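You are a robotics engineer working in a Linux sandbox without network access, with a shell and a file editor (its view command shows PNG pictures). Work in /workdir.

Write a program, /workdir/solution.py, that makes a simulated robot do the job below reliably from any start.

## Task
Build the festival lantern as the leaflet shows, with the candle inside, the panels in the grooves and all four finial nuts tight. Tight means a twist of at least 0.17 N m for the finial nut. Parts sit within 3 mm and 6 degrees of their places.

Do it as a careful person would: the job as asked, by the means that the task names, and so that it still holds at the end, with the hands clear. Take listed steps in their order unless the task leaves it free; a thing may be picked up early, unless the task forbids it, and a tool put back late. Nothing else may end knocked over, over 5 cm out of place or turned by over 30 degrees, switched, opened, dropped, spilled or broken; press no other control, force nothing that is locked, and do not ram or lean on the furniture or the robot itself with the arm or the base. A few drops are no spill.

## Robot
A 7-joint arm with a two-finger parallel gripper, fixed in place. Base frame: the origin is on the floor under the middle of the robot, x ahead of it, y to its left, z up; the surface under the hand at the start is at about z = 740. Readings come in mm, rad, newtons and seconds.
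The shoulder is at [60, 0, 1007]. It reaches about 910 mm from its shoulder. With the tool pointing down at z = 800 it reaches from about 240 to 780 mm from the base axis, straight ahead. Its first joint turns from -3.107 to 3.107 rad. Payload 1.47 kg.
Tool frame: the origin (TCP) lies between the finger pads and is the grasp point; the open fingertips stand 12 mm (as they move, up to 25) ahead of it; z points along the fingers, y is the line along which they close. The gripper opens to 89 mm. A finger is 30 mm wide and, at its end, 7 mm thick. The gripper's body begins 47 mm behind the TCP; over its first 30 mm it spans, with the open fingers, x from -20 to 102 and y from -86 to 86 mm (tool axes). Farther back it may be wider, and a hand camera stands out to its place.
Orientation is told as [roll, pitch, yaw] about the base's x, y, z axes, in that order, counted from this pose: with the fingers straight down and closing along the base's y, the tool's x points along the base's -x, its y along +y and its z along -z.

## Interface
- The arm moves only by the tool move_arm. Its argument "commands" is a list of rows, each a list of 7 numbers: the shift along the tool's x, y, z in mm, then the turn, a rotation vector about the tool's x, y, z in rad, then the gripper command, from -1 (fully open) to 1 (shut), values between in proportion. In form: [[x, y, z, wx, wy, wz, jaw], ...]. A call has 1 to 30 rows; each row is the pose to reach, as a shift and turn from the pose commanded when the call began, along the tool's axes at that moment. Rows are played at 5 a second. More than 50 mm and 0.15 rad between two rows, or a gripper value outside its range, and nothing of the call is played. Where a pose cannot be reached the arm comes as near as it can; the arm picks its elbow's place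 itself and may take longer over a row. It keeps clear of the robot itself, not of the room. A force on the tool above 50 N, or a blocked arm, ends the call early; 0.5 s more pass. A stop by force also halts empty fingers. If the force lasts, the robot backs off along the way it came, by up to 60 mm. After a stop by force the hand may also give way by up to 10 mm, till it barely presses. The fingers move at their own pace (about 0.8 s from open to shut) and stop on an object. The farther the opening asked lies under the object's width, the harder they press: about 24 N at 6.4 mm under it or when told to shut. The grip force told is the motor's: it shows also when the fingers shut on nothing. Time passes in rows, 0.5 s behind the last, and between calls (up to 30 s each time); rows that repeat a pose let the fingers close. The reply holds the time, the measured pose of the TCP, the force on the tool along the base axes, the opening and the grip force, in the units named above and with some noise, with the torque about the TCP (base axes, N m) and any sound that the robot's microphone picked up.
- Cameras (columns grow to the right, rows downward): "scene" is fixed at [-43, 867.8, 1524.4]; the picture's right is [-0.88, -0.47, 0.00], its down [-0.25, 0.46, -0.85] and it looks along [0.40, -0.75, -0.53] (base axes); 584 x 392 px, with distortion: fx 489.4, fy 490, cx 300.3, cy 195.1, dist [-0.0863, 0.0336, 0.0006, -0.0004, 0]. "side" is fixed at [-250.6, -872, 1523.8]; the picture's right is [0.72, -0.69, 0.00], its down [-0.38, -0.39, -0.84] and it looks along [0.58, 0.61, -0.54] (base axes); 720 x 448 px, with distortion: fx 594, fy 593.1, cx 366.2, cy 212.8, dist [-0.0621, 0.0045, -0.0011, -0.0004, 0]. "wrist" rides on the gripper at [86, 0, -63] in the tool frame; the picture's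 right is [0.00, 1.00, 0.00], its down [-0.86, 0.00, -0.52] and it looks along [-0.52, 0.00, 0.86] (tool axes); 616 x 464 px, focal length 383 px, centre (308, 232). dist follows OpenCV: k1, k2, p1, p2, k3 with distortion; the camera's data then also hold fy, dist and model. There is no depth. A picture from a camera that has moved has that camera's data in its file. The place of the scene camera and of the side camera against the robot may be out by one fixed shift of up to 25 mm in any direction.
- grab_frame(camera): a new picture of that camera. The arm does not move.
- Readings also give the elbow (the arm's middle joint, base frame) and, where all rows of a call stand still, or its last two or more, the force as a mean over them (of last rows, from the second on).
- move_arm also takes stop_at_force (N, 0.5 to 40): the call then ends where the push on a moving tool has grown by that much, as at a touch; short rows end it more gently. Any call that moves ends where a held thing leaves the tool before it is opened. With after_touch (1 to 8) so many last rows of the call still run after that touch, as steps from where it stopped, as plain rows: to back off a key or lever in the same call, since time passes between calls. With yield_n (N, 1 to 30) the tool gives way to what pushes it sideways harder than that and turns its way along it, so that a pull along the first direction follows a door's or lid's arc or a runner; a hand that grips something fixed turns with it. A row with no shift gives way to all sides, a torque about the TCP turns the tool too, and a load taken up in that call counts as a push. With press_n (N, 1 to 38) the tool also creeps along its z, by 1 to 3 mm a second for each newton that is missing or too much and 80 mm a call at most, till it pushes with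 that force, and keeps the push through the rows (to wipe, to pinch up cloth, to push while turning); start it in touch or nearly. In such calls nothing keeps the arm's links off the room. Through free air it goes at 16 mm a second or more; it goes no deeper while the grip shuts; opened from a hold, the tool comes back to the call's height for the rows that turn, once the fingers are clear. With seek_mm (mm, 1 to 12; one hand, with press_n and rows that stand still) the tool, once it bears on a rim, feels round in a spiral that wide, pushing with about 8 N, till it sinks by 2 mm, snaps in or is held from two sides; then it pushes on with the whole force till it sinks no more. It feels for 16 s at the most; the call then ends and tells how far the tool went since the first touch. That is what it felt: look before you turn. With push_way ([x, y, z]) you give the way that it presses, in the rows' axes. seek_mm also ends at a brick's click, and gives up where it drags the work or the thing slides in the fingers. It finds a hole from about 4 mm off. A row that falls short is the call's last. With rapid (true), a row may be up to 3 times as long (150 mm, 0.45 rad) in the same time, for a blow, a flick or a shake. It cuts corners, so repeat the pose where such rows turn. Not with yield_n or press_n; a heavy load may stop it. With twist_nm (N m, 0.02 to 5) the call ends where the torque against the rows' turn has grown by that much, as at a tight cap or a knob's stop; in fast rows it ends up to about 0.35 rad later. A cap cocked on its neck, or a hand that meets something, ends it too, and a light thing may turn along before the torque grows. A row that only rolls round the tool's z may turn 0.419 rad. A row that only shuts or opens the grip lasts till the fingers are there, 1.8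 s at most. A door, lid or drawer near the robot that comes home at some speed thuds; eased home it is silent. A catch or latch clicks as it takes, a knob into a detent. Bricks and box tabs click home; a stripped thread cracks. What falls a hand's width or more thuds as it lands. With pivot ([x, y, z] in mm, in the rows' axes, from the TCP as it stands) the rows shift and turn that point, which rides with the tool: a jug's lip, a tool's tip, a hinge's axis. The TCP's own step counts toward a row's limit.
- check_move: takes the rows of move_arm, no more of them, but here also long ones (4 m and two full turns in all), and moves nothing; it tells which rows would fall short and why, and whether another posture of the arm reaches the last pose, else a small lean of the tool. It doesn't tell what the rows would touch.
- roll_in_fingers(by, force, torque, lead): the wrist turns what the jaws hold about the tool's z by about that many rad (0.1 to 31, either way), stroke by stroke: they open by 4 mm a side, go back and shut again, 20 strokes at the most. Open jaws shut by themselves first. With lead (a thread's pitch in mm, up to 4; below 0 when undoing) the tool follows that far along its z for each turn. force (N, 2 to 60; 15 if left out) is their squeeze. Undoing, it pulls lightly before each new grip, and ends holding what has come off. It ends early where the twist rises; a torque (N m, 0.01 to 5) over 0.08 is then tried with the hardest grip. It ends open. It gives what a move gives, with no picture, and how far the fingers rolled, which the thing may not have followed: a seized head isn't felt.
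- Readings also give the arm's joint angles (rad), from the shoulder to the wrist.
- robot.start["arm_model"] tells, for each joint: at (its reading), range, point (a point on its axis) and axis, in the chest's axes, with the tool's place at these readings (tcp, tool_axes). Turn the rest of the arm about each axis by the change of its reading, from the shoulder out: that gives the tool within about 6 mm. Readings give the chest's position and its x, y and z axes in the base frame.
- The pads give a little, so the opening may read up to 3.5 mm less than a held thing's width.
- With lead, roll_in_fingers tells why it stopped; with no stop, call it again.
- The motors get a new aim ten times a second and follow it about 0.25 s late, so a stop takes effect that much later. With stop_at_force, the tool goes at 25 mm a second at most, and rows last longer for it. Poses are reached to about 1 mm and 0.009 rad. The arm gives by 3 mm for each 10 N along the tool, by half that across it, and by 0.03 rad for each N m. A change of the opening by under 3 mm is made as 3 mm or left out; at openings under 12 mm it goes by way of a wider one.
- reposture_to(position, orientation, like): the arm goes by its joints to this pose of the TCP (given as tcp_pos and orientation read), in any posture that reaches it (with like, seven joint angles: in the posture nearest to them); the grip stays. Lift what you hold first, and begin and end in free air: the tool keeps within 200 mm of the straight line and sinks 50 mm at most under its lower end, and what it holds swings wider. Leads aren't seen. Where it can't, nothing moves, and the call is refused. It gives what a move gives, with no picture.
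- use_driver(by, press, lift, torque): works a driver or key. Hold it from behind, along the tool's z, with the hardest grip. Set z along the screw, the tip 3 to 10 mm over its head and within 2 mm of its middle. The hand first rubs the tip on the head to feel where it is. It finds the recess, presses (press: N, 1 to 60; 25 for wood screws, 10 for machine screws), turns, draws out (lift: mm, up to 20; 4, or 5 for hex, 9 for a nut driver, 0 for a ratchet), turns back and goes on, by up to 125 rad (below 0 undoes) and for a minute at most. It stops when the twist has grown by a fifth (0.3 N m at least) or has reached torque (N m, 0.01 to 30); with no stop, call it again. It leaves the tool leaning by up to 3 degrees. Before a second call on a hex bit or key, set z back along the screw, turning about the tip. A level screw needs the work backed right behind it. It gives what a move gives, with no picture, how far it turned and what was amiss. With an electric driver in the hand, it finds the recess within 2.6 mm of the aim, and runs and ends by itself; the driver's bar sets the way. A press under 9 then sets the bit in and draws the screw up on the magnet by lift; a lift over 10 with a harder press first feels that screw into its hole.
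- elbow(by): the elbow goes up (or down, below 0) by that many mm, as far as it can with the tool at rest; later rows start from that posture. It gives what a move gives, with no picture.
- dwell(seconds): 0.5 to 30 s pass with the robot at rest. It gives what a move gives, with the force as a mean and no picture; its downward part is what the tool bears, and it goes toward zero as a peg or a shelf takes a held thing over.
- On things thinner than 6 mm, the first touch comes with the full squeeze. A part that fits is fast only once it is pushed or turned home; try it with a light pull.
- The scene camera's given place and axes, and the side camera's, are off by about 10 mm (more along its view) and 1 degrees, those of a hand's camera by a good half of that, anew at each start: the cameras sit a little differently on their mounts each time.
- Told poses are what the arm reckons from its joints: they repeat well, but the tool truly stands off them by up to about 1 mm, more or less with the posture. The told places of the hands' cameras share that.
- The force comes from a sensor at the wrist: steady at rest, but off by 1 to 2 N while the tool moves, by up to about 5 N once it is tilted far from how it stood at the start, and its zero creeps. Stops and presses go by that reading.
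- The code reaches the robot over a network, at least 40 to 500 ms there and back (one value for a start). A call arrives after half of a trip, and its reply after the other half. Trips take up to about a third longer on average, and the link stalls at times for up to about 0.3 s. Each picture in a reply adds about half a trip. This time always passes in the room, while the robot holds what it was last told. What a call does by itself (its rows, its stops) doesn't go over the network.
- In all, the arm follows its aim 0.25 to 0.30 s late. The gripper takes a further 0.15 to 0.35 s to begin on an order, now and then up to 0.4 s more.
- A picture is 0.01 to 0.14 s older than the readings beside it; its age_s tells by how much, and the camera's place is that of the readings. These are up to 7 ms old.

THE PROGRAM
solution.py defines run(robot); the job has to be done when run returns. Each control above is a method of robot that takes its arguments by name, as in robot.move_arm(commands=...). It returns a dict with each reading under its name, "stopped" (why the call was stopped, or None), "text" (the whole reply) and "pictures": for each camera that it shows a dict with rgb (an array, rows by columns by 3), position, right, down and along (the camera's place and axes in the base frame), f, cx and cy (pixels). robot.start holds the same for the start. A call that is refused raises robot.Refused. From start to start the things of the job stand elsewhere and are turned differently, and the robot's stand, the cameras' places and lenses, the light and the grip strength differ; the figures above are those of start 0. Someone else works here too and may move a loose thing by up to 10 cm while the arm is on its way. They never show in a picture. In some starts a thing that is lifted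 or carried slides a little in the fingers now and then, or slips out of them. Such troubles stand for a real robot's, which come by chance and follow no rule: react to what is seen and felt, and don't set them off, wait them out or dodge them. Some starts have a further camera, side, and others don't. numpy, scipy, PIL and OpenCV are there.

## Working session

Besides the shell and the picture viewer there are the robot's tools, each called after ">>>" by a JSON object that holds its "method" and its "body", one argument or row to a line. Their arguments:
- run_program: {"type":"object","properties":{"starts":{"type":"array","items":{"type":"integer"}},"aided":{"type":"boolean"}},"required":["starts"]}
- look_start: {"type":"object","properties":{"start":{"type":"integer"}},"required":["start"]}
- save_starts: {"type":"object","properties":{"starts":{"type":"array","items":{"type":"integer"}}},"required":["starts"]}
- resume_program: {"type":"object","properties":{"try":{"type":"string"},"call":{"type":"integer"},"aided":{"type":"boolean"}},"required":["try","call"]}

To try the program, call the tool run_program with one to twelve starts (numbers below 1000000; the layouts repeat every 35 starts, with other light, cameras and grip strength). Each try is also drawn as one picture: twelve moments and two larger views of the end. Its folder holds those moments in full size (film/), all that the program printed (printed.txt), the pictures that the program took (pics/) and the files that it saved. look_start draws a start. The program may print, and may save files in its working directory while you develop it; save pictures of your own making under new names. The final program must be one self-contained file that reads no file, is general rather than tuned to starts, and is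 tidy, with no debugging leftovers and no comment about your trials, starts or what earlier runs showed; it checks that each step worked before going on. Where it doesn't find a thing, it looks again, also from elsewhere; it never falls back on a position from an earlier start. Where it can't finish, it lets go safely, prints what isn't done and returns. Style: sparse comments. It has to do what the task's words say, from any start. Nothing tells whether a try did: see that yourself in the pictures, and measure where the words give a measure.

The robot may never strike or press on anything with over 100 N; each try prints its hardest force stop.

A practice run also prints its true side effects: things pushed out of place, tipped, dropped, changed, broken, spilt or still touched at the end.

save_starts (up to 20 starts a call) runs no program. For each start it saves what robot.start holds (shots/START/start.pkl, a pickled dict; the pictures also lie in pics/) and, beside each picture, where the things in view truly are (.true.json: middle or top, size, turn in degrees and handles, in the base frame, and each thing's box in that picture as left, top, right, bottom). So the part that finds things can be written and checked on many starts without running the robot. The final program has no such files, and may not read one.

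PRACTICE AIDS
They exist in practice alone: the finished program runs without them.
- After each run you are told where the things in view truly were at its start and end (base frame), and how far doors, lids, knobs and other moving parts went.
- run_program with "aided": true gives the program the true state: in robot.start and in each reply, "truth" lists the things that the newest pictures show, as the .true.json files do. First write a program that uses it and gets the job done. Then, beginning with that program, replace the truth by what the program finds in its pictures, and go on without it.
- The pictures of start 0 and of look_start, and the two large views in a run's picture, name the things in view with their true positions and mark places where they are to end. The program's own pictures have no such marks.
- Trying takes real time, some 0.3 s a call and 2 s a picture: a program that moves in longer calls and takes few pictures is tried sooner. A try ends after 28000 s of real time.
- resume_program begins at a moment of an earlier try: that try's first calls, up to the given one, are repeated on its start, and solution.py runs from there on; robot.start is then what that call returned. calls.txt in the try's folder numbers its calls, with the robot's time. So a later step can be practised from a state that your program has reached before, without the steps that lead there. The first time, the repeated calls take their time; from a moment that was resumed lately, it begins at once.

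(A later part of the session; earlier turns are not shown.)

View /workdir/pics/m1.png

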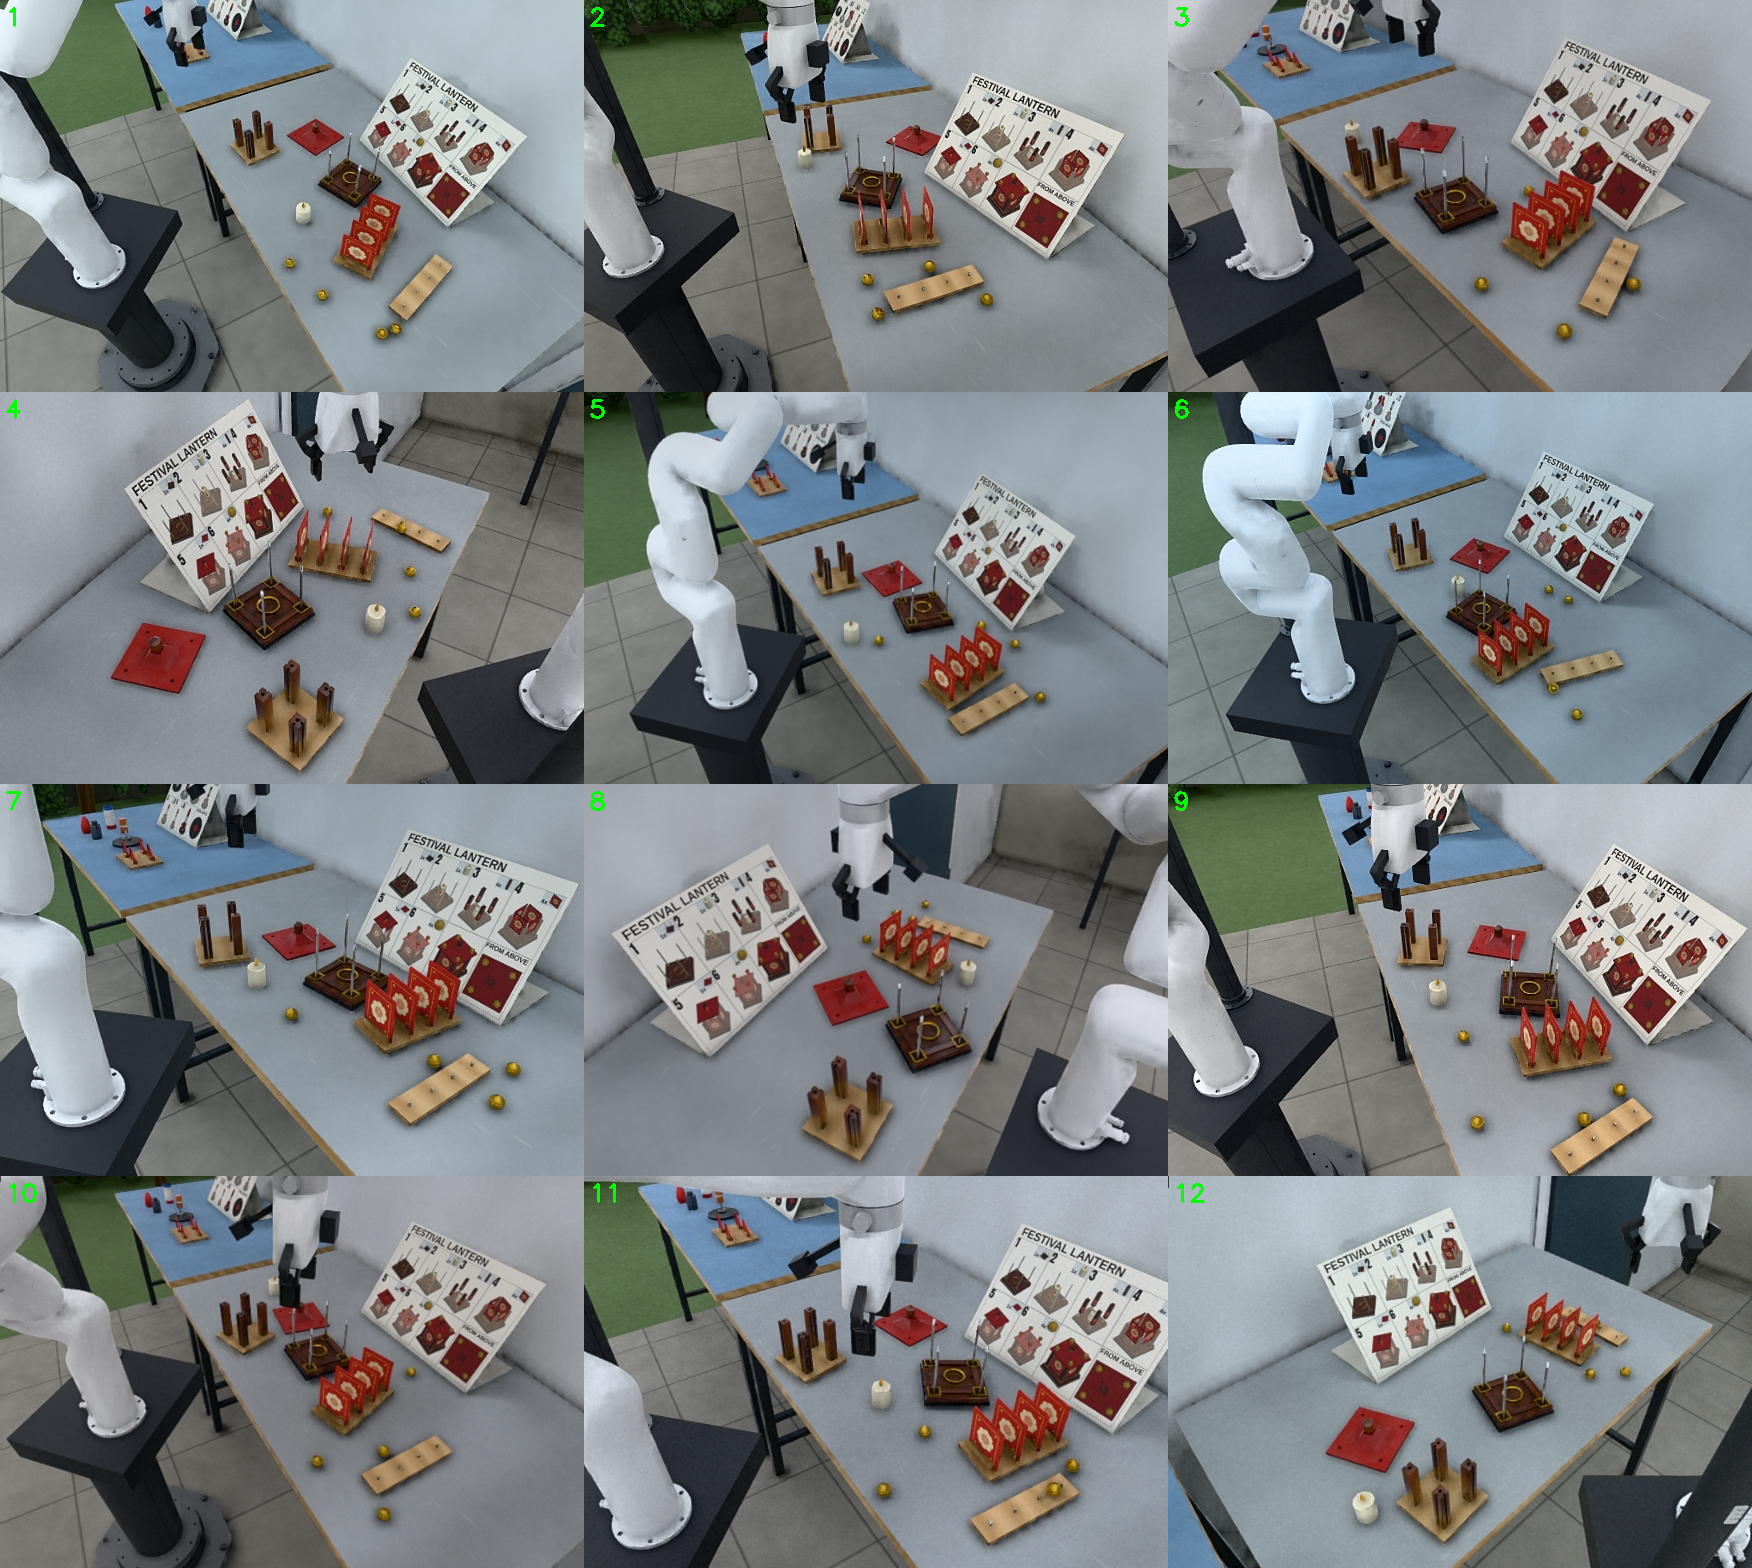

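View /workdir/pics/m2.png

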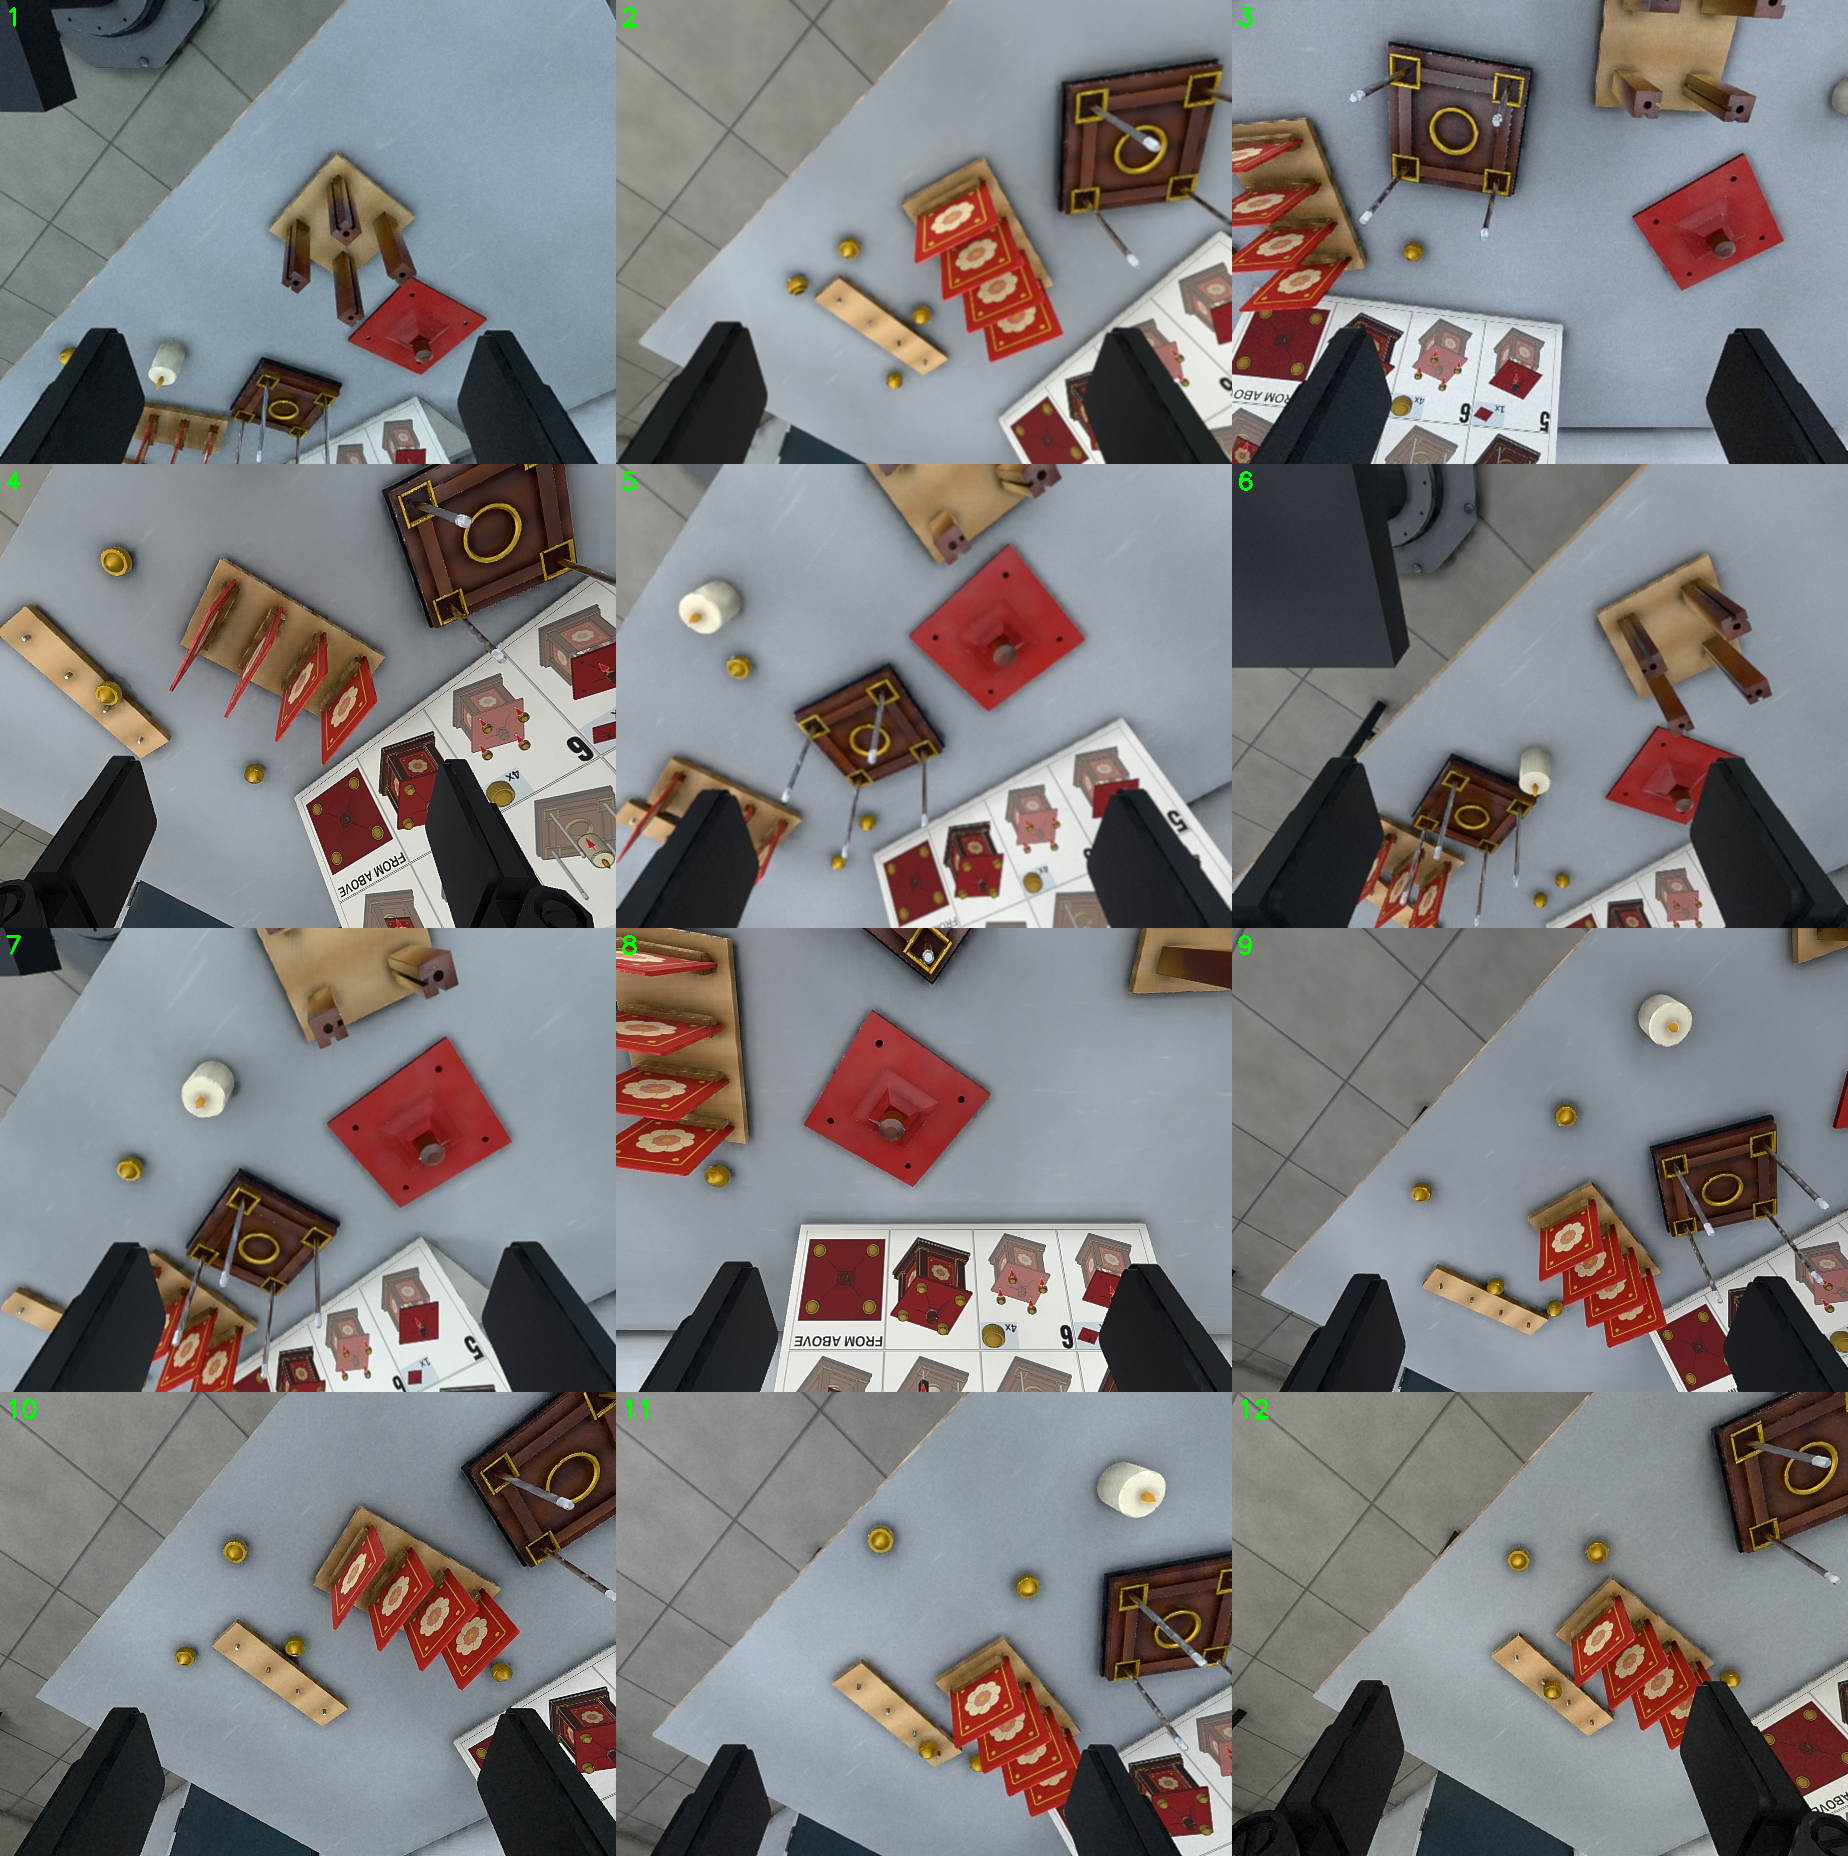

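```bash
cd /workdir; cat > t_info.py <<'E'
import pickle, json, glob, numpy as np
for i in range(40):
    t=json.load(open(f'shots/{i}/pics/000_scene.true.json'))['things']
    print(i,[([int(a) for a in x['centre']],int(x['tilt']),int(np.hypot(x['centre'][0],x['centre'][1]))) for x in t if x['name']=='finial nut'])
    o=[(x['name'],x['centre'],x['tilt']) for x in t if x['name']!='finial nut' and x['tilt']>1]
    if o: print('   other',o)
    names=set(x['name'] for x in t)
S=set()
for i in range(40):
  for f in glob.glob(f'shots/{i}/pics/*.true.json'):
    for x in json.load(open(f))['things']:
        S.add((x['name'],tuple(x['size']),tuple(x['foot_top_z']),tuple(k for k in x if k not in ('name','centre','size','yaw','tilt','foot_top_z','box'))))
for s in sorted(S): print(s)
E
python3 t_info.py
```

```text
0 [([381, -240, 752], 0, 450), ([302, -323, 752], 0, 442), ([323, -380, 752], 0, 498), ([334, -259, 752], 0, 422)]
1 [([783, 30, 750], 138, 783), ([515, 132, 752], 0, 531), ([755, 13, 752], 0, 755), ([611, 69, 752], 0, 614)]
2 [([569, 154, 752], 0, 589), ([623, 84, 750], 138, 628), ([803, 202, 752], 0, 828), ([672, 240, 752], 0, 713)]
3 [([519, -486, 752], 0, 711), ([576, -169, 752], 0, 600), ([346, -470, 752], 0, 583), ([310, -308, 752], 0, 436)]
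4 [([433, 121, 752], 0, 449), ([569, 84, 764], 0, 575), ([319, 162, 752], 0, 357), ([694, 232, 752], 0, 731)]
5 [([713, 312, 752], 0, 778), ([365, 239, 752], 0, 436), ([778, 144, 752], 0, 791), ([621, 364, 752], 0, 719)]
6 [([581, 60, 754], 42, 584), ([612, 387, 752], 0, 724), ([555, 424, 752], 0, 698), ([636, -1, 752], 0, 636)]
7 [([757, 182, 752], 0, 778), ([716, 99, 752], 0, 722), ([350, 267, 752], 0, 440), ([621, 180, 752], 0, 646)]
8 [([607, -495, 752], 0, 783), ([659, -402, 752], 0, 771), ([667, -256, 752], 0, 714), ([603, -401, 752], 0, 724)]
9 [([462, 277, 752], 0, 538), ([569, 97, 752], 0, 577), ([743, 180, 752], 0, 764), ([793, 270, 752], 0, 837)]
10 [([665, -75, 752], 0, 669), ([523, 4, 752], 0, 523), ([690, 335, 752], 0, 767), ([648, 66, 752], 0, 651)]
11 [([424, 130, 752], 0, 443), ([474, 282, 752], 0, 551), ([709, 181, 764], 0, 731), ([751, 253, 752], 0, 792)]
12 [([448, 156, 752], 0, 474), ([629, 351, 752], 0, 720), ([457, 69, 752], 0, 462), ([639, 110, 764], 0, 648)]
13 [([861, 50, 752], 0, 862), ([733, 84, 752], 0, 737), ([773, 123, 752], 90, 782), ([526, 126, 752], 0, 540)]
14 [([474, 154, 752], 0, 498), ([769, 89, 752], 0, 774), ([530, 118, 752], 0, 542), ([686, 76, 764], 0, 690)]
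15 [([810, 116, 752], 0, 818), ([715, 52, 752], 0, 716), ([817, 321, 752], 0, 877), ([605, 79, 752], 0, 610)]
16 [([625, 331, 752], 0, 707), ([453, 116, 752], 0, 467), ([509, 437, 752], 0, 670), ([729, 214, 752], 0, 759)]
17 [([395, -32, 752], 0, 396), ([374, -118, 752], 0, 392), ([429, -100, 752], 0, 440), ([347, -196, 752], 0, 398)]
18 [([385, 125, 752], 0, 404), ([741, 235, 752], 0, 777), ([540, 461, 752], 0, 710), ([660, 260, 752], 0, 709)]
19 [([411, 254, 752], 0, 483), ([547, 148, 752], 0, 566), ([658, 125, 752], 0, 669), ([661, 259, 764], 0, 709)]
20 [([389, 185, 752], 0, 430), ([617, 246, 752], 0, 664), ([362, 291, 752], 0, 464), ([584, 65, 752], 0, 587)]
21 [([614, 370, 752], 0, 716), ([706, 286, 752], 0, 761), ([687, 238, 752], 0, 727), ([744, 255, 752], 0, 786)]
22 [([575, 63, 752], 0, 578), ([717, -1, 752], 0, 717), ([859, 171, 752], 0, 875), ([619, 10, 752], 0, 619)]
23 [([713, -3, 752], 0, 713), ([725, 145, 752], 0, 739), ([572, 163, 752], 0, 594), ([885, 193, 752], 0, 905)]
24 [([654, -359, 752], 0, 746), ([616, -583, 752], 0, 848), ([315, -472, 752], 0, 567), ([672, -405, 752], 0, 784)]
25 [([454, 249, 752], 0, 517), ([593, 218, 752], 0, 631), ([582, 105, 752], 0, 591), ([715, 402, 752], 0, 820)]
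26 [([346, -540, 752], 0, 641), ([554, -505, 764], 0, 749), ([404, -221, 752], 0, 460), ([393, -573, 752], 0, 694)]
27 [([537, 325, 752], 0, 627), ([475, 293, 752], 0, 558), ([460, 436, 752], 0, 633), ([573, 458, 752], 0, 733)]
28 [([517, 96, 752], 0, 525), ([416, 230, 752], 0, 475), ([628, 419, 752], 0, 754), ([580, 48, 752], 0, 581)]
29 [([505, 236, 752], 0, 557), ([740, 197, 752], 0, 765), ([420, 178, 752], 0, 456), ([637, 359, 752], 0, 731)]
30 [([441, 170, 752], 0, 472), ([392, 96, 752], 0, 403), ([753, 76, 764], 0, 756), ([504, -9, 752], 0, 504)]
31 [([711, 58, 752], 0, 713), ([699, -29, 752], 0, 699), ([839, 255, 752], 0, 876), ([553, 233, 752], 0, 600)]
32 [([429, 165, 752], 0, 459), ([788, 237, 752], 0, 822), ([751, 318, 752], 0, 815), ([597, 460, 752], 0, 753)]
33 [([635, 21, 752], 0, 635), ([706, 187, 750], 138, 730), ([829, 268, 752], 0, 871), ([872, 170, 752], 0, 888)]
34 [([456, 104, 752], 0, 467), ([634, 33, 752], 0, 634), ([668, 241, 754], 42, 710), ([776, 236, 752], 0, 811)]
35 [([381, -240, 752], 0, 450), ([302, -323, 752], 0, 442), ([323, -380, 752], 0, 498), ([334, -259, 752], 0, 422)]
36 [([783, 30, 750], 138, 783), ([515, 132, 752], 0, 531), ([755, 13, 752], 0, 755), ([611, 69, 752], 0, 614)]
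37 [([569, 154, 752], 0, 589), ([623, 84, 750], 138, 628), ([803, 202, 752], 0, 828), ([672, 240, 752], 0, 713)]
38 [([519, -486, 752], 0, 711), ([576, -169, 752], 0, 600), ([346, -470, 752], 0, 583), ([310, -308, 752], 0, 436)]
39 [([433, 121, 752], 0, 449), ([569, 84, 764], 0, 575), ([319, 162, 752], 0, 357), ([694, 232, 752], 0, 731)]
('electric candle', (38.0, 38.0, 68.0), (740.0, 808.0), ())
('finial holder', (50.0, 200.0, 20.0), (740.0, 760.0), ())
('finial nut', (24.0, 24.0, 24.0), (730.0, 770.0), ())
('finial nut', (24.0, 24.0, 24.0), (732.0, 769.0), ())
('finial nut', (24.0, 24.0, 24.0), (734.0, 773.0), ())
('finial nut', (24.0, 24.0, 24.0), (735.0, 769.0), ())
('finial nut', (24.0, 24.0, 24.0), (740.0, 764.0), ())
('finial nut', (24.0, 24.0, 24.0), (752.0, 775.0), ())
('finial nut', (24.0, 24.0, 24.0), (752.0, 776.0), ())
('grooved post', (20.0, 20.0, 100.0), (752.0, 852.0), ())
('lantern base', (138.0, 138.0, 141.0), (740.0, 881.0), ())
('lantern panel', (83.0, 3.0, 94.0), (752.0, 846.0), ())
('lantern roof', (138.0, 138.0, 55.0), (740.0, 795.0), ())
('panel holder', (100.0, 190.0, 26.0), (740.0, 766.0), ())
('post holder', (120.0, 120.0, 30.0), (740.0, 770.0), ())
```

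>>> {"method": "look_start", "body": {
  "start": 1
}}

```text
time_s: 0.0
tcp_pos: [147.4, 480.2, 1076.0]
orientation: [0.0, 0.0, 0.0]
wrist_force: [0.0, 0.0, 0.0]
wrist_torque: [0.0, 0.0, 0.0]
finger_gap: 88.7
finger_force: 0.0
joint angles: [1.368, 0.031, 0.023, 1.691, 0.0, 1.417, -1.751]
elbow: [70.9, 61.0, 1298.1]
chest position: [-0.1, 0.1, 1007.2]
chest axes: [[1.0, 0.0002, 0.0], [-0.0002, 1.0, 0.0], [0.0, 0.0, 1.0]]
pictures: runs/003_start1/pics/000_scene.png, runs/003_start1/pics/000_wrist.png, runs/003_start1/pics/000_side.png
```

```bash
cd /workdir; cat > t_info.py <<'E'
import pickle, json, glob, numpy as np
for i in range(0,40):
    s=pickle.load(open(f'shots/{i}/start.pkl','rb'))
    m=s['arm_model']; w=s['pictures']['wrist']
    tcp=np.array(s['tcp_pos'])
    print(i,s['chest position'],m['point'][0],np.round(w['position']-tcp,1),np.round(w['along'],3),w['f'],w['cx'],w['cy'],'dist' in w, np.round(s['pictures']['scene']['position']), s['joint angles'])
E
python3 t_info.py | cut -c1-220; python3 -c "
import cv2
im=cv2.imread('shots/8/pics/000_scene.png')[50:280,20:260]
im2=cv2.imread('shots/7/pics/000_scene.png')[30:260,340:580]
import numpy as np
cv2.imwrite('pics/a.png',cv2.resize(np.hstack([im,im2]),None,fx=3,fy=3,interpolation=cv2.INTER_CUBIC))"
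```

```text
0 [0.2, -0.1, 1007.0] [60.0, 0.0, 0.0] [-87.   -0.9  63.6] [ 0.517 -0.001 -0.856] 383.4 308.0 232.0 False [ -43.  868. 1524.] [-0.674, -0.229, 0.145, 2.147, 0.035, 1.222, 2.597]
1 [-0.1, 0.1, 1007.2] [60.0, 0.0, 0.0] [-86.9  -0.6  63.3] [ 0.516  0.    -0.856] 383.4 308.0 232.0 False [ 652. -310. 1546.] [1.368, 0.031, 0.023, 1.691, 0.0, 1.417, -1.751]
2 [-0.1, 0.1, 1007.0] [60.0, 0.0, 0.0] [-87.   -0.9  63.5] [ 0.519  0.    -0.855] 383.4 308.0 232.0 False [ 810. -302. 1386.] [0.846, -0.211, -0.213, 1.981, -0.045, 1.368, -2.494]
3 [0.0, 0.1, 1007.0] [60.0, 0.0, 0.0] [-87.   -1.   63.6] [ 0.516 -0.001 -0.857] 383.4 308.0 232.0 False [ -55. -724. 1380.] [0.941, -0.688, -0.656, 2.135, -0.396, 1.583, -2.744]
4 [-0.1, 0.0, 1006.7] [60.0, 0.0, 0.0] [-87.1  -0.8  63.4] [ 0.516  0.001 -0.856] 383.4 308.0 232.0 False [-275.  568. 1537.] [0.613, 0.019, 0.042, 1.805, -0.002, 1.318, -2.487]
5 [-0.0, 0.1, 1006.9] [60.0, 0.0, 0.0] [-86.8  -0.7  63.4] [ 0.516  0.    -0.856] 383.4 308.0 232.0 False [ 612. -678. 1654.] [1.138, 0.007, 0.031, 1.705, 0.0, 1.429, -1.972]
6 [-0.4, 0.0, 1007.1] [60.0, 0.0, 0.0] [-90.2  -0.9  61.4] [ 0.515  0.    -0.857] 383.4 308.0 232.0 False [ 520. -686. 1642.] [1.614, -0.339, 0.01, 2.079, 0.005, 1.4, -1.518]
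7 [-0.0, 0.0, 1006.8] [60.0, 0.0, 0.0] [-87.1  -0.3  63.5] [ 0.516 -0.004 -0.856] 383.4 308.0 232.0 False [ 489. -461. 1346.] [1.211, 0.03, 0.044, 1.799, -0.002, 1.314, -1.885]
8 [-0.0, 0.1, 1007.0] [60.0, 0.0, 0.0] [-86.9  -0.6  63.6] [ 0.517 -0.003 -0.856] 383.4 308.0 232.0 False [ 158.  504. 1456.] [1.555, -0.588, -1.258, 1.873, -0.56, 1.487, -2.733]
9 [-0.1, 0.0, 1006.9] [60.0, 0.0, 0.0] [-86.9  -0.6  63.2] [ 0.518  0.    -0.856] 383.4 308.0 232.0 False [ 724. -300. 1446.] [0.735, -0.255, -0.033, 1.96, -0.009, 1.435, -2.438]
10 [0.0, -0.1, 1007.0] [60.0, 0.0, 0.0] [-87.2  -1.1  63.4] [ 0.518  0.002 -0.855] 383.4 308.0 232.0 False [ 594. -454. 1413.] [1.611, -0.644, -1.004, 1.93, -0.529, 1.59, -2.442]
11 [-0.1, 0.1, 1007.0] [60.0, 0.0, 0.0] [-86.9  -0.7  63. ] [ 0.519  0.001 -0.855] 383.4 308.0 232.0 False [ 535. -380. 1447.] [1.299, -0.469, -0.67, 2.131, -0.291, 1.396, -2.407]
12 [0.2, -0.1, 1007.0] [60.0, 0.0, 0.0] [-87.   -1.   63.4] [ 0.517  0.001 -0.856] 383.4 308.0 232.0 False [-362.  400. 1486.] [1.136, -0.639, -0.606, 2.166, -0.346, 1.527, -2.499]
13 [-0.0, 0.1, 1007.0] [60.0, 0.0, 0.0] [-86.9  -0.8  63.6] [ 0.516  0.002 -0.857] 383.4 308.0 232.0 False [ -53.  678. 1489.] [-1.653, -0.885, 1.096, 2.096, 0.759, 1.56, 2.365]
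14 [-0.1, -0.1, 1006.8] [60.0, 0.0, 0.0] [-87.1  -0.5  63.4] [ 0.516 -0.    -0.856] 383.4 308.0 232.0 False [ 820. -229. 1542.] [1.152, -0.154, 0.016, 2.068, 0.003, 1.227, -1.974]
15 [0.1, -0.1, 1007.1] [60.0, 0.0, 0.0] [-86.9  -0.8  63.7] [ 0.517 -0.    -0.856] 383.4 308.0 232.0 False [ 710. -207. 1574.] [1.253, -0.639, -0.693, 2.218, -0.393, 1.452, -2.428]
16 [0.0, -0.0, 1007.2] [60.0, 0.0, 0.0] [-86.9  -0.8  63.5] [ 0.517 -0.001 -0.856] 383.4 308.0 232.0 False [ 608. -376. 1376.] [1.412, -0.374, 0.0, 2.079, 0.0, 1.436, -1.73]
17 [0.1, -0.1, 1007.1] [60.0, 0.0, 0.0] [-86.6  -0.8  63.6] [ 0.518  0.    -0.855] 383.4 308.0 232.0 False [ 240. -454. 1610.] [0.716, 0.031, 0.031, 1.806, -0.002, 1.306, -2.395]
18 [0.2, 0.1, 1007.0] [60.0, 0.0, 0.0] [-86.9  -0.8  63.4] [ 0.517  0.    -0.856] 383.4 308.0 232.0 False [ 593. -370. 1393.] [1.185, -0.145, 0.016, 1.967, 0.002, 1.319, -1.941]
19 [0.1, -0.2, 1006.9] [60.0, 0.0, 0.0] [-87.2  -0.7  63.3] [ 0.519 -0.001 -0.855] 383.4 308.0 232.0 False [ 765. -194. 1386.] [0.735, -0.086, 0.009, 1.887, 0.0, 1.34, -2.396]
20 [0.0, 0.0, 1006.8] [60.0, 0.0, 0.0] [-86.8  -0.6  63.5] [ 0.515  0.    -0.857] 383.4 308.0 232.0 False [ 590. -410. 1818.] [0.728, 0.031, 0.031, 1.773, -0.002, 1.337, -2.382]
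21 [-0.1, -0.1, 1007.0] [60.0, 0.0, 0.0] [-87.2  -0.6  63.3] [ 0.518 -0.001 -0.855] 383.4 308.0 232.0 False [-243.  521. 1510.] [1.408, -0.846, -0.82, 2.114, -0.581, 1.663, -2.409]
22 [0.2, 0.1, 1006.9] [60.0, 0.0, 0.0] [-87.2  -1.2  63.2] [ 0.518  0.001 -0.856] 383.4 308.0 232.0 False [ 654. -406. 1553.] [-1.374, -0.869, 0.78, 2.126, 0.572, 1.691, 2.414]
23 [-0.1, 0.0, 1007.0] [60.0, 0.0, 0.0] [-86.7  -0.6  63.6] [ 0.517 -0.001 -0.856] 383.4 308.0 232.0 False [-209.  612. 1474.] [1.133, -0.283, -0.546, 2.059, -0.15, 1.33, -2.501]
24 [-0.0, 0.2, 1007.1] [60.0, 0.0, 0.0] [-86.9  -1.1  63.4] [ 0.516  0.002 -0.856] 383.4 308.0 232.0 False [ 189.  378. 1516.] [-0.827, -0.049, -0.009, 1.812, 0.0, 1.379, 2.304]
25 [-0.2, 0.0, 1006.9] [60.0, 0.0, 0.0] [-86.7  -0.8  63.5] [ 0.519 -0.001 -0.855] 383.4 308.0 232.0 False [ 673. -110. 1599.] [1.454, -0.796, -0.944, 2.196, -0.62, 1.501, -2.407]
26 [-0.0, -0.2, 1007.1] [60.0, 0.0, 0.0] [-87.   -0.6  63.4] [ 0.517 -0.002 -0.856] 383.4 308.0 232.0 False [  -88. -1088.  1571.] [0.925, -0.243, -0.307, 2.019, -0.075, 1.354, -2.498]
27 [0.1, -0.1, 1007.0] [60.0, 0.0, 0.0] [-87.   -0.7  63.4] [ 0.517  0.001 -0.856] 383.4 308.0 232.0 False [ -72.  645. 1610.] [1.134, -0.281, -0.546, 2.049, -0.148, 1.339, -2.499]
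28 [-0.0, -0.0, 1006.9] [60.0, 0.0, 0.0] [-86.8  -0.3  63.4] [ 0.517  0.001 -0.856] 383.4 308.0 232.0 False [-165.  560. 1535.] [1.141, -0.281, -0.538, 2.019, -0.145, 1.367, -2.492]
29 [0.2, 0.3, 1007.1] [60.0, 0.0, 0.0] [-87.1  -1.   63.4] [ 0.516  0.001 -0.856] 383.4 308.0 232.0 False [ 602. -378. 1970.] [1.058, -0.108, 0.01, 2.058, 0.002, 1.194, -2.075]
30 [-0.0, -0.0, 1007.2] [60.0, 0.0, 0.0] [-87.2  -0.8  63.4] [ 0.518  0.001 -0.856] 383.4 308.0 232.0 False [ 450. -276. 1670.] [1.056, -0.274, -0.007, 2.121, -0.002, 1.295, -2.093]
31 [-0.2, -0.0, 1006.9] [60.0, 0.0, 0.0] [-86.7  -0.9  63.5] [ 0.515  0.001 -0.857] 383.4 308.0 232.0 False [ 666. -358. 1487.] [1.173, -0.635, -0.606, 2.168, -0.344, 1.522, -2.461]
32 [-0.1, -0.0, 1007.0] [60.0, 0.0, 0.0] [-86.2  -0.9  62.6] [ 0.518  0.    -0.855] 383.4 308.0 232.0 False [ 786. -618. 1548.] [0.93, -0.243, -0.318, 2.087, -0.079, 1.285, -2.499]
33 [0.1, 0.0, 1007.1] [60.0, 0.0, 0.0] [-86.7  -0.7  63.4] [ 0.516 -0.    -0.856] 383.4 308.0 232.0 False [ 650. -368. 1517.] [0.7, 0.03, 0.033, 1.819, -0.002, 1.293, -2.409]
34 [-0.1, 0.0, 1007.0] [60.0, 0.0, 0.0] [-87.   -0.9  63.7] [ 0.515  0.    -0.857] 383.4 308.0 232.0 False [ 864. -311. 1330.] [1.075, -0.117, 0.016, 1.845, 0.003, 1.415, -2.051]
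35 [-0.1, -0.1, 1007.0] [60.0, 0.0, 0.0] [-87.9  -0.8  62.9] [ 0.518 -0.001 -0.855] 383.4 308.0 232.0 False [ 209. -555. 1603.] [1.562, -0.782, -1.124, 2.162, -0.698, 1.428, -2.436]
36 [-0.0, -0.1, 1006.9] [60.0, 0.0, 0.0] [-86.9  -0.8  63.1] [ 0.517  0.    -0.856] 383.4 308.0 232.0 False [ 723. -221. 1624.] [0.796, -0.202, 0.028, 2.173, 0.005, 1.171, -2.32]
37 [-0.1, 0.1, 1006.9] [60.0, 0.0, 0.0] [-86.9  -0.6  63.4] [ 0.517 -0.001 -0.856] 383.4 308.0 232.0 False [ 810. -282. 1415.] [1.218, -0.609, -0.709, 2.18, -0.384, 1.459, -2.492]
38 [0.1, 0.0, 1007.2] [60.0, 0.0, 0.0] [-86.7  -0.6  63.4] [ 0.516 -0.002 -0.856] 383.4 308.0 232.0 False [-1.000e+00 -7.520e+02  1.387e+03] [1.215, -0.59, -0.721, 2.196, -0.382, 1.422, -2.498]
39 [0.0, 0.0, 1006.9] [60.0, 0.0, 0.0] [-87.1  -0.8  63.6] [ 0.516  0.    -0.857] 383.4 308.0 232.0 False [ 628. -172. 1637.] [0.778, 0.038, 0.026, 1.721, -0.002, 1.382, -2.337]
```

View /workdir/pics/a.png

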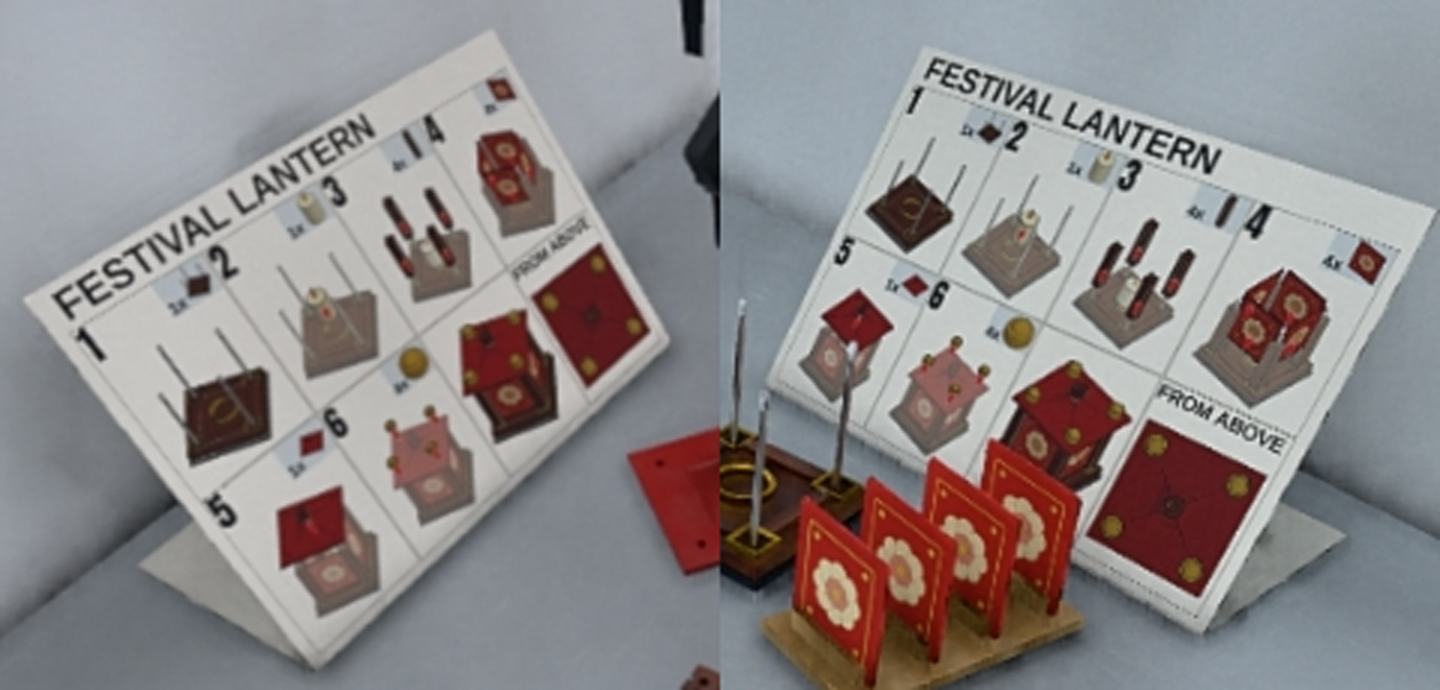

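```bash
mkdir -p /workdir/dev && cd /workdir; cat > dev/lib0.py <<'E'
import numpy as np, cv2, pickle, time
from scipy.spatial.transform import Rotation as Rot
R0=np.diag([-1.,1.,-1.])
def rv(v): return Rot.from_rotvec(v).as_matrix()
def logr(R): return Rot.from_matrix(R).as_rotvec()
def rz(a): return rv([0,0,a])
def R_of(o): return Rot.from_euler('xyz',o).as_matrix()@R0
def o_of(R): return Rot.from_matrix(R@R0.T).as_euler('xyz')
def down(h):
    return rz(h)@np.diag([1.,-1.,-1.])
def wrap(a): return (a+np.pi)%(2*np.pi)-np.pi
class Arm:
    def __init__(s,robot):
        s.r=robot; s.jaw=-1; s.take(robot.start)
    def take(s,o):
        s.o=o; s.p=np.array(o['tcp_pos'],float); s.R=R_of(o['orientation']); s.q=np.array(o['joint angles']); return o
    def rows(s,p,R,step=45,ast=0.14,hold=0):
        d=s.R.T@(np.array(p)-s.p); w=logr(s.R.T@R)
        n=int(max(1,np.ceil(np.linalg.norm(d)/step),np.ceil(np.linalg.norm(w)/ast)))
        return [[*(d*k/n),*(w*k/n),s.jaw] for k in list(range(1,n+1))+[n]*hold]
    def go(s,p,R=None,step=45,hold=0,**k):
        R=s.R if R is None else R
        while True:
            rows=s.rows(p,R,step,hold=hold)
            s.take(s.r.move_arm(commands=[list(map(float,r)) for r in rows[:30]],**k))
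            if len(rows)<=30 or s.o['stopped']: return s.o
    def jump(s,p,R,like=None):
        k={} if like is None else {'like':list(map(float,like))}
        return s.take(s.r.reposture_to(position=list(map(float,p)),orientation=list(map(float,o_of(R))),**k))
    def grip(s,jaw,n=1):
        s.jaw=jaw
        return s.take(s.r.move_arm(commands=[[0,0,0,0,0,0,float(jaw)]]*n))
E
cat > solution.py <<'E'
import sys; sys.path.insert(0,'/workdir/dev')
import os
from lib0 import *
def run(robot):
    print(os.getcwd(), os.listdir('.'))
    A=Arm(robot)
    print(robot.start.keys()); print(robot.start.get('truth'))
    o=A.go(A.p+[0,0,30]); print(o['text']); print(o.keys(), o['pictures'].keys())
    o=robot.grab_frame(camera='wrist'); print(o['text']); print(o.keys(), o['pictures'].keys())
    o=robot.check_move(commands=[[0,0,0,0,0,1.5,-1],[0,0,0,0,0,3.0,-1]]); print(o)
    o=A.jump([400,-100,1050],down(0.0)); print(o['text'])
    o=A.take(robot.dwell(seconds=0.5)); print(o['text'])
    for k in range(3):
        t=A.p+[13,7,-9]
        o=A.go(t); print(A.p-t, o['orientation'], o['time_s'])
        o=A.take(robot.dwell(seconds=0.5)); print(A.p-t, o['orientation'], o['time_s'])
E
```

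```text
(no output)
```

>>> {"method": "run_program", "body": {
  "starts": [0],
  "aided": true
}}

```text
start 0: the program ran to its end; ended at 15 s after 11 calls; force stops 0; side effects: none; picture: runs/004_start0/film.png
truly, at the start (base frame, mm): lantern base middle [532.0, -158.0, 810.0], turned -65.0 degrees; electric candle middle [382.0, -17.0, 774.0], turned -77.0 degrees; lantern roof middle [608.0, 44.0, 767.0], turned 6.0 degrees; grooved post middle [402.0, 249.0, 802.0], turned -53.0 degrees; grooved post middle [444.0, 193.0, 802.0], turned 37.0 degrees; grooved post middle [346.0, 207.0, 802.0], turned 127.0 degrees; grooved post middle [388.0, 151.0, 802.0], turned -143.0 degrees; lantern panel middle [416.0, -360.0, 799.0], turned -92.0 degrees; lantern panel middle [466.0, -362.0, 799.0], turned -92.0 degrees; lantern panel middle [516.0, -363.0, 799.0], turned -92.0 degrees; lantern panel middle [566.0, -365.0, 799.0], turned -92.0 degrees; finial nut middle [381.0, -240.0, 752.0], turned -67.0 degrees; finial nut middle [302.0, -323.0, 752.0], turned 16.0 degrees; finial nut middle [323.0, -380.0, 752.0], turned 130.0 degrees; finial nut middle [334.0, -259.0, 752.0], turned 106.0 degrees; panel holder middle [492.0, -363.0, 753.0], turned -92.0 degrees
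truly, at the end (base frame, mm): lantern base middle [532.0, -158.0, 810.0], turned -65.0 degrees; electric candle middle [382.0, -17.0, 774.0], turned -77.0 degrees; lantern roof middle [608.0, 44.0, 767.0], turned 6.0 degrees; grooved post middle [402.0, 249.0, 802.0], turned -53.0 degrees; grooved post middle [444.0, 193.0, 802.0], turned 37.0 degrees; grooved post middle [346.0, 207.0, 802.0], turned 127.0 degrees; grooved post middle [388.0, 151.0, 802.0], turned -143.0 degrees; lantern panel middle [416.0, -360.0, 799.0], turned -92.0 degrees; lantern panel middle [466.0, -362.0, 799.0], turned -92.0 degrees; lantern panel middle [516.0, -363.0, 799.0], turned -92.0 degrees; lantern panel middle [566.0, -365.0, 799.0], turned -92.0 degrees; finial nut middle [381.0, -240.0, 752.0], turned -67.0 degrees; finial nut middle [302.0, -323.0, 752.0], turned 16.0 degrees; finial nut middle [323.0, -380.0, 752.0], turned 130.0 degrees; finial nut middle [334.0, -259.0, 752.0], turned 106.0 degrees; post holder middle [395.0, 200.0, 755.0], turned -53.0 degrees
ilt': 0, 'foot_top_z': [752.0, 852.0]}, {'name': 'grooved post', 'centre': [388.0, 151.0, 802.0], 'size': [20.0, 20.0, 100.0], 'yaw': -143.0, 'tilt': 0, 'foot_top_z': [752.0, 852.0]}, {'name': 'lantern panel', 'centre': [416.0, -360.0, 799.0], 'size': [83.0, 3.0, 94.0], 'yaw': -92.0, 'tilt': 1, 'foot_top_z': [752.0, 846.0]}, {'name': 'lantern panel', 'centre': [466.0, -362.0, 799.0], 'size': [83.0, 3.0, 94.0], 'yaw': -92.0, 'tilt': 1, 'foot_top_z': [752.0, 846.0]}, {'name': 'lantern panel', 'centre': [516.0, -363.0, 799.0], 'size': [83.0, 3.0, 94.0], 'yaw': -92.0, 'tilt': 1, 'foot_top_z': [752.0, 846.0]}, {'name': 'lantern panel', 'centre': [566.0, -365.0, 799.0], 'size': [83.0, 3.0, 94.0], 'yaw': -92.0, 'tilt': 1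, 'foot_top_z': [752.0, 846.0]}, {'name': 'finial nut', 'centre': [381.0, -240.0, 752.0], 'size': [24.0, 24.0, 24.0], 'yaw': -67.0, 'tilt': 0, 'foot_top_z': [740.0, 764.0]}, {'name': 'finial nut', 'centre': [302.0, -323.0, 752.0], 'size': [24.0, 24.0, 24.0], 'yaw': 16.0, 'tilt': 0, 'foot_top_z': [740.0, 764.0]}, {'name': 'finial nut', 'centre': [323.0, -380.0, 752.0], 'size': [24.0, 24.0, 24.0], 'yaw': 130.0, 'tilt': 0, 'foot_top_z': [740.0, 764.0]}, {'name': 'finial nut', 'centre': [334.0, -259.0, 752.0], 'size': [24.0, 24.0, 24.0], 'yaw': 106.0, 'tilt': 0, 'foot_top_z': [740.0, 764.0]}, {'name': 'panel holder', 'centre': [492.0, -363.0, 753.0], 'size': [100.0, 190.0, 26.0], 'yaw': -92.0, 'tilt': 0, 'foot_top_z': [740.0, 766.0]}], 'pictures': {}}
time_s: 5.5
tcp_pos: [399.6, -100.2, 1049.6]
orientation: [0.0, 0.0, -3.14]
wrist_force: [-0.1, 0.3, 0.0]
wrist_torque: [-0.04, -0.01, 0.0]
finger_gap: 88.8
finger_force: 0.0
joint angles: [1.068, -0.897, -0.895, 2.162, -0.656, 1.628, 0.36]
elbow: [-4.9, -202.0, 1216.2]
chest position: [0.2, -0.1, 1007.0]
chest axes: [[1.0, 0.0, 0.0], [0.0, 1.0, 0.0], [0.0, 0.0, 1.0]]
time_s: 7.0
tcp_pos: [399.8, -100.6, 1049.7]
orientation: [0.0, 0.0, -3.142]
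wrist_force: [-0.2, 0.0, -0.1]
mean force: [-0.17, 0.03, -0.11]
wrist_torque: [0.0, -0.04, 0.01]
finger_gap: 88.8
finger_force: 0.0
joint angles: [1.066, -0.895, -0.895, 2.162, -0.656, 1.628, 0.36]
elbow: [-4.9, -202.0, 1216.2]
chest position: [0.2, -0.1, 1007.0]
chest axes: [[1.0, 0.0, 0.0], [0.0, 1.0, 0.0], [0.0, 0.0, 1.0]]
[0.3 0.2 0.3] [0.0, -0.002, -3.142] 8.2
[0.1 0.3 0.3] [0.0, 0.0, -3.142] 9.6
[0.1 0.6 0.1] [0.0, -0.002, -3.142] 10.7
[-0.2  0.5  0.1] [0.0, 0.0, -3.142] 12.0
[ 0.6 -0.4 -0.1] [0.0, -0.002, 3.142] 13.1
[ 0.2 -0.4 -0.1] [0.0, 0.0, -3.142] 14.5
```

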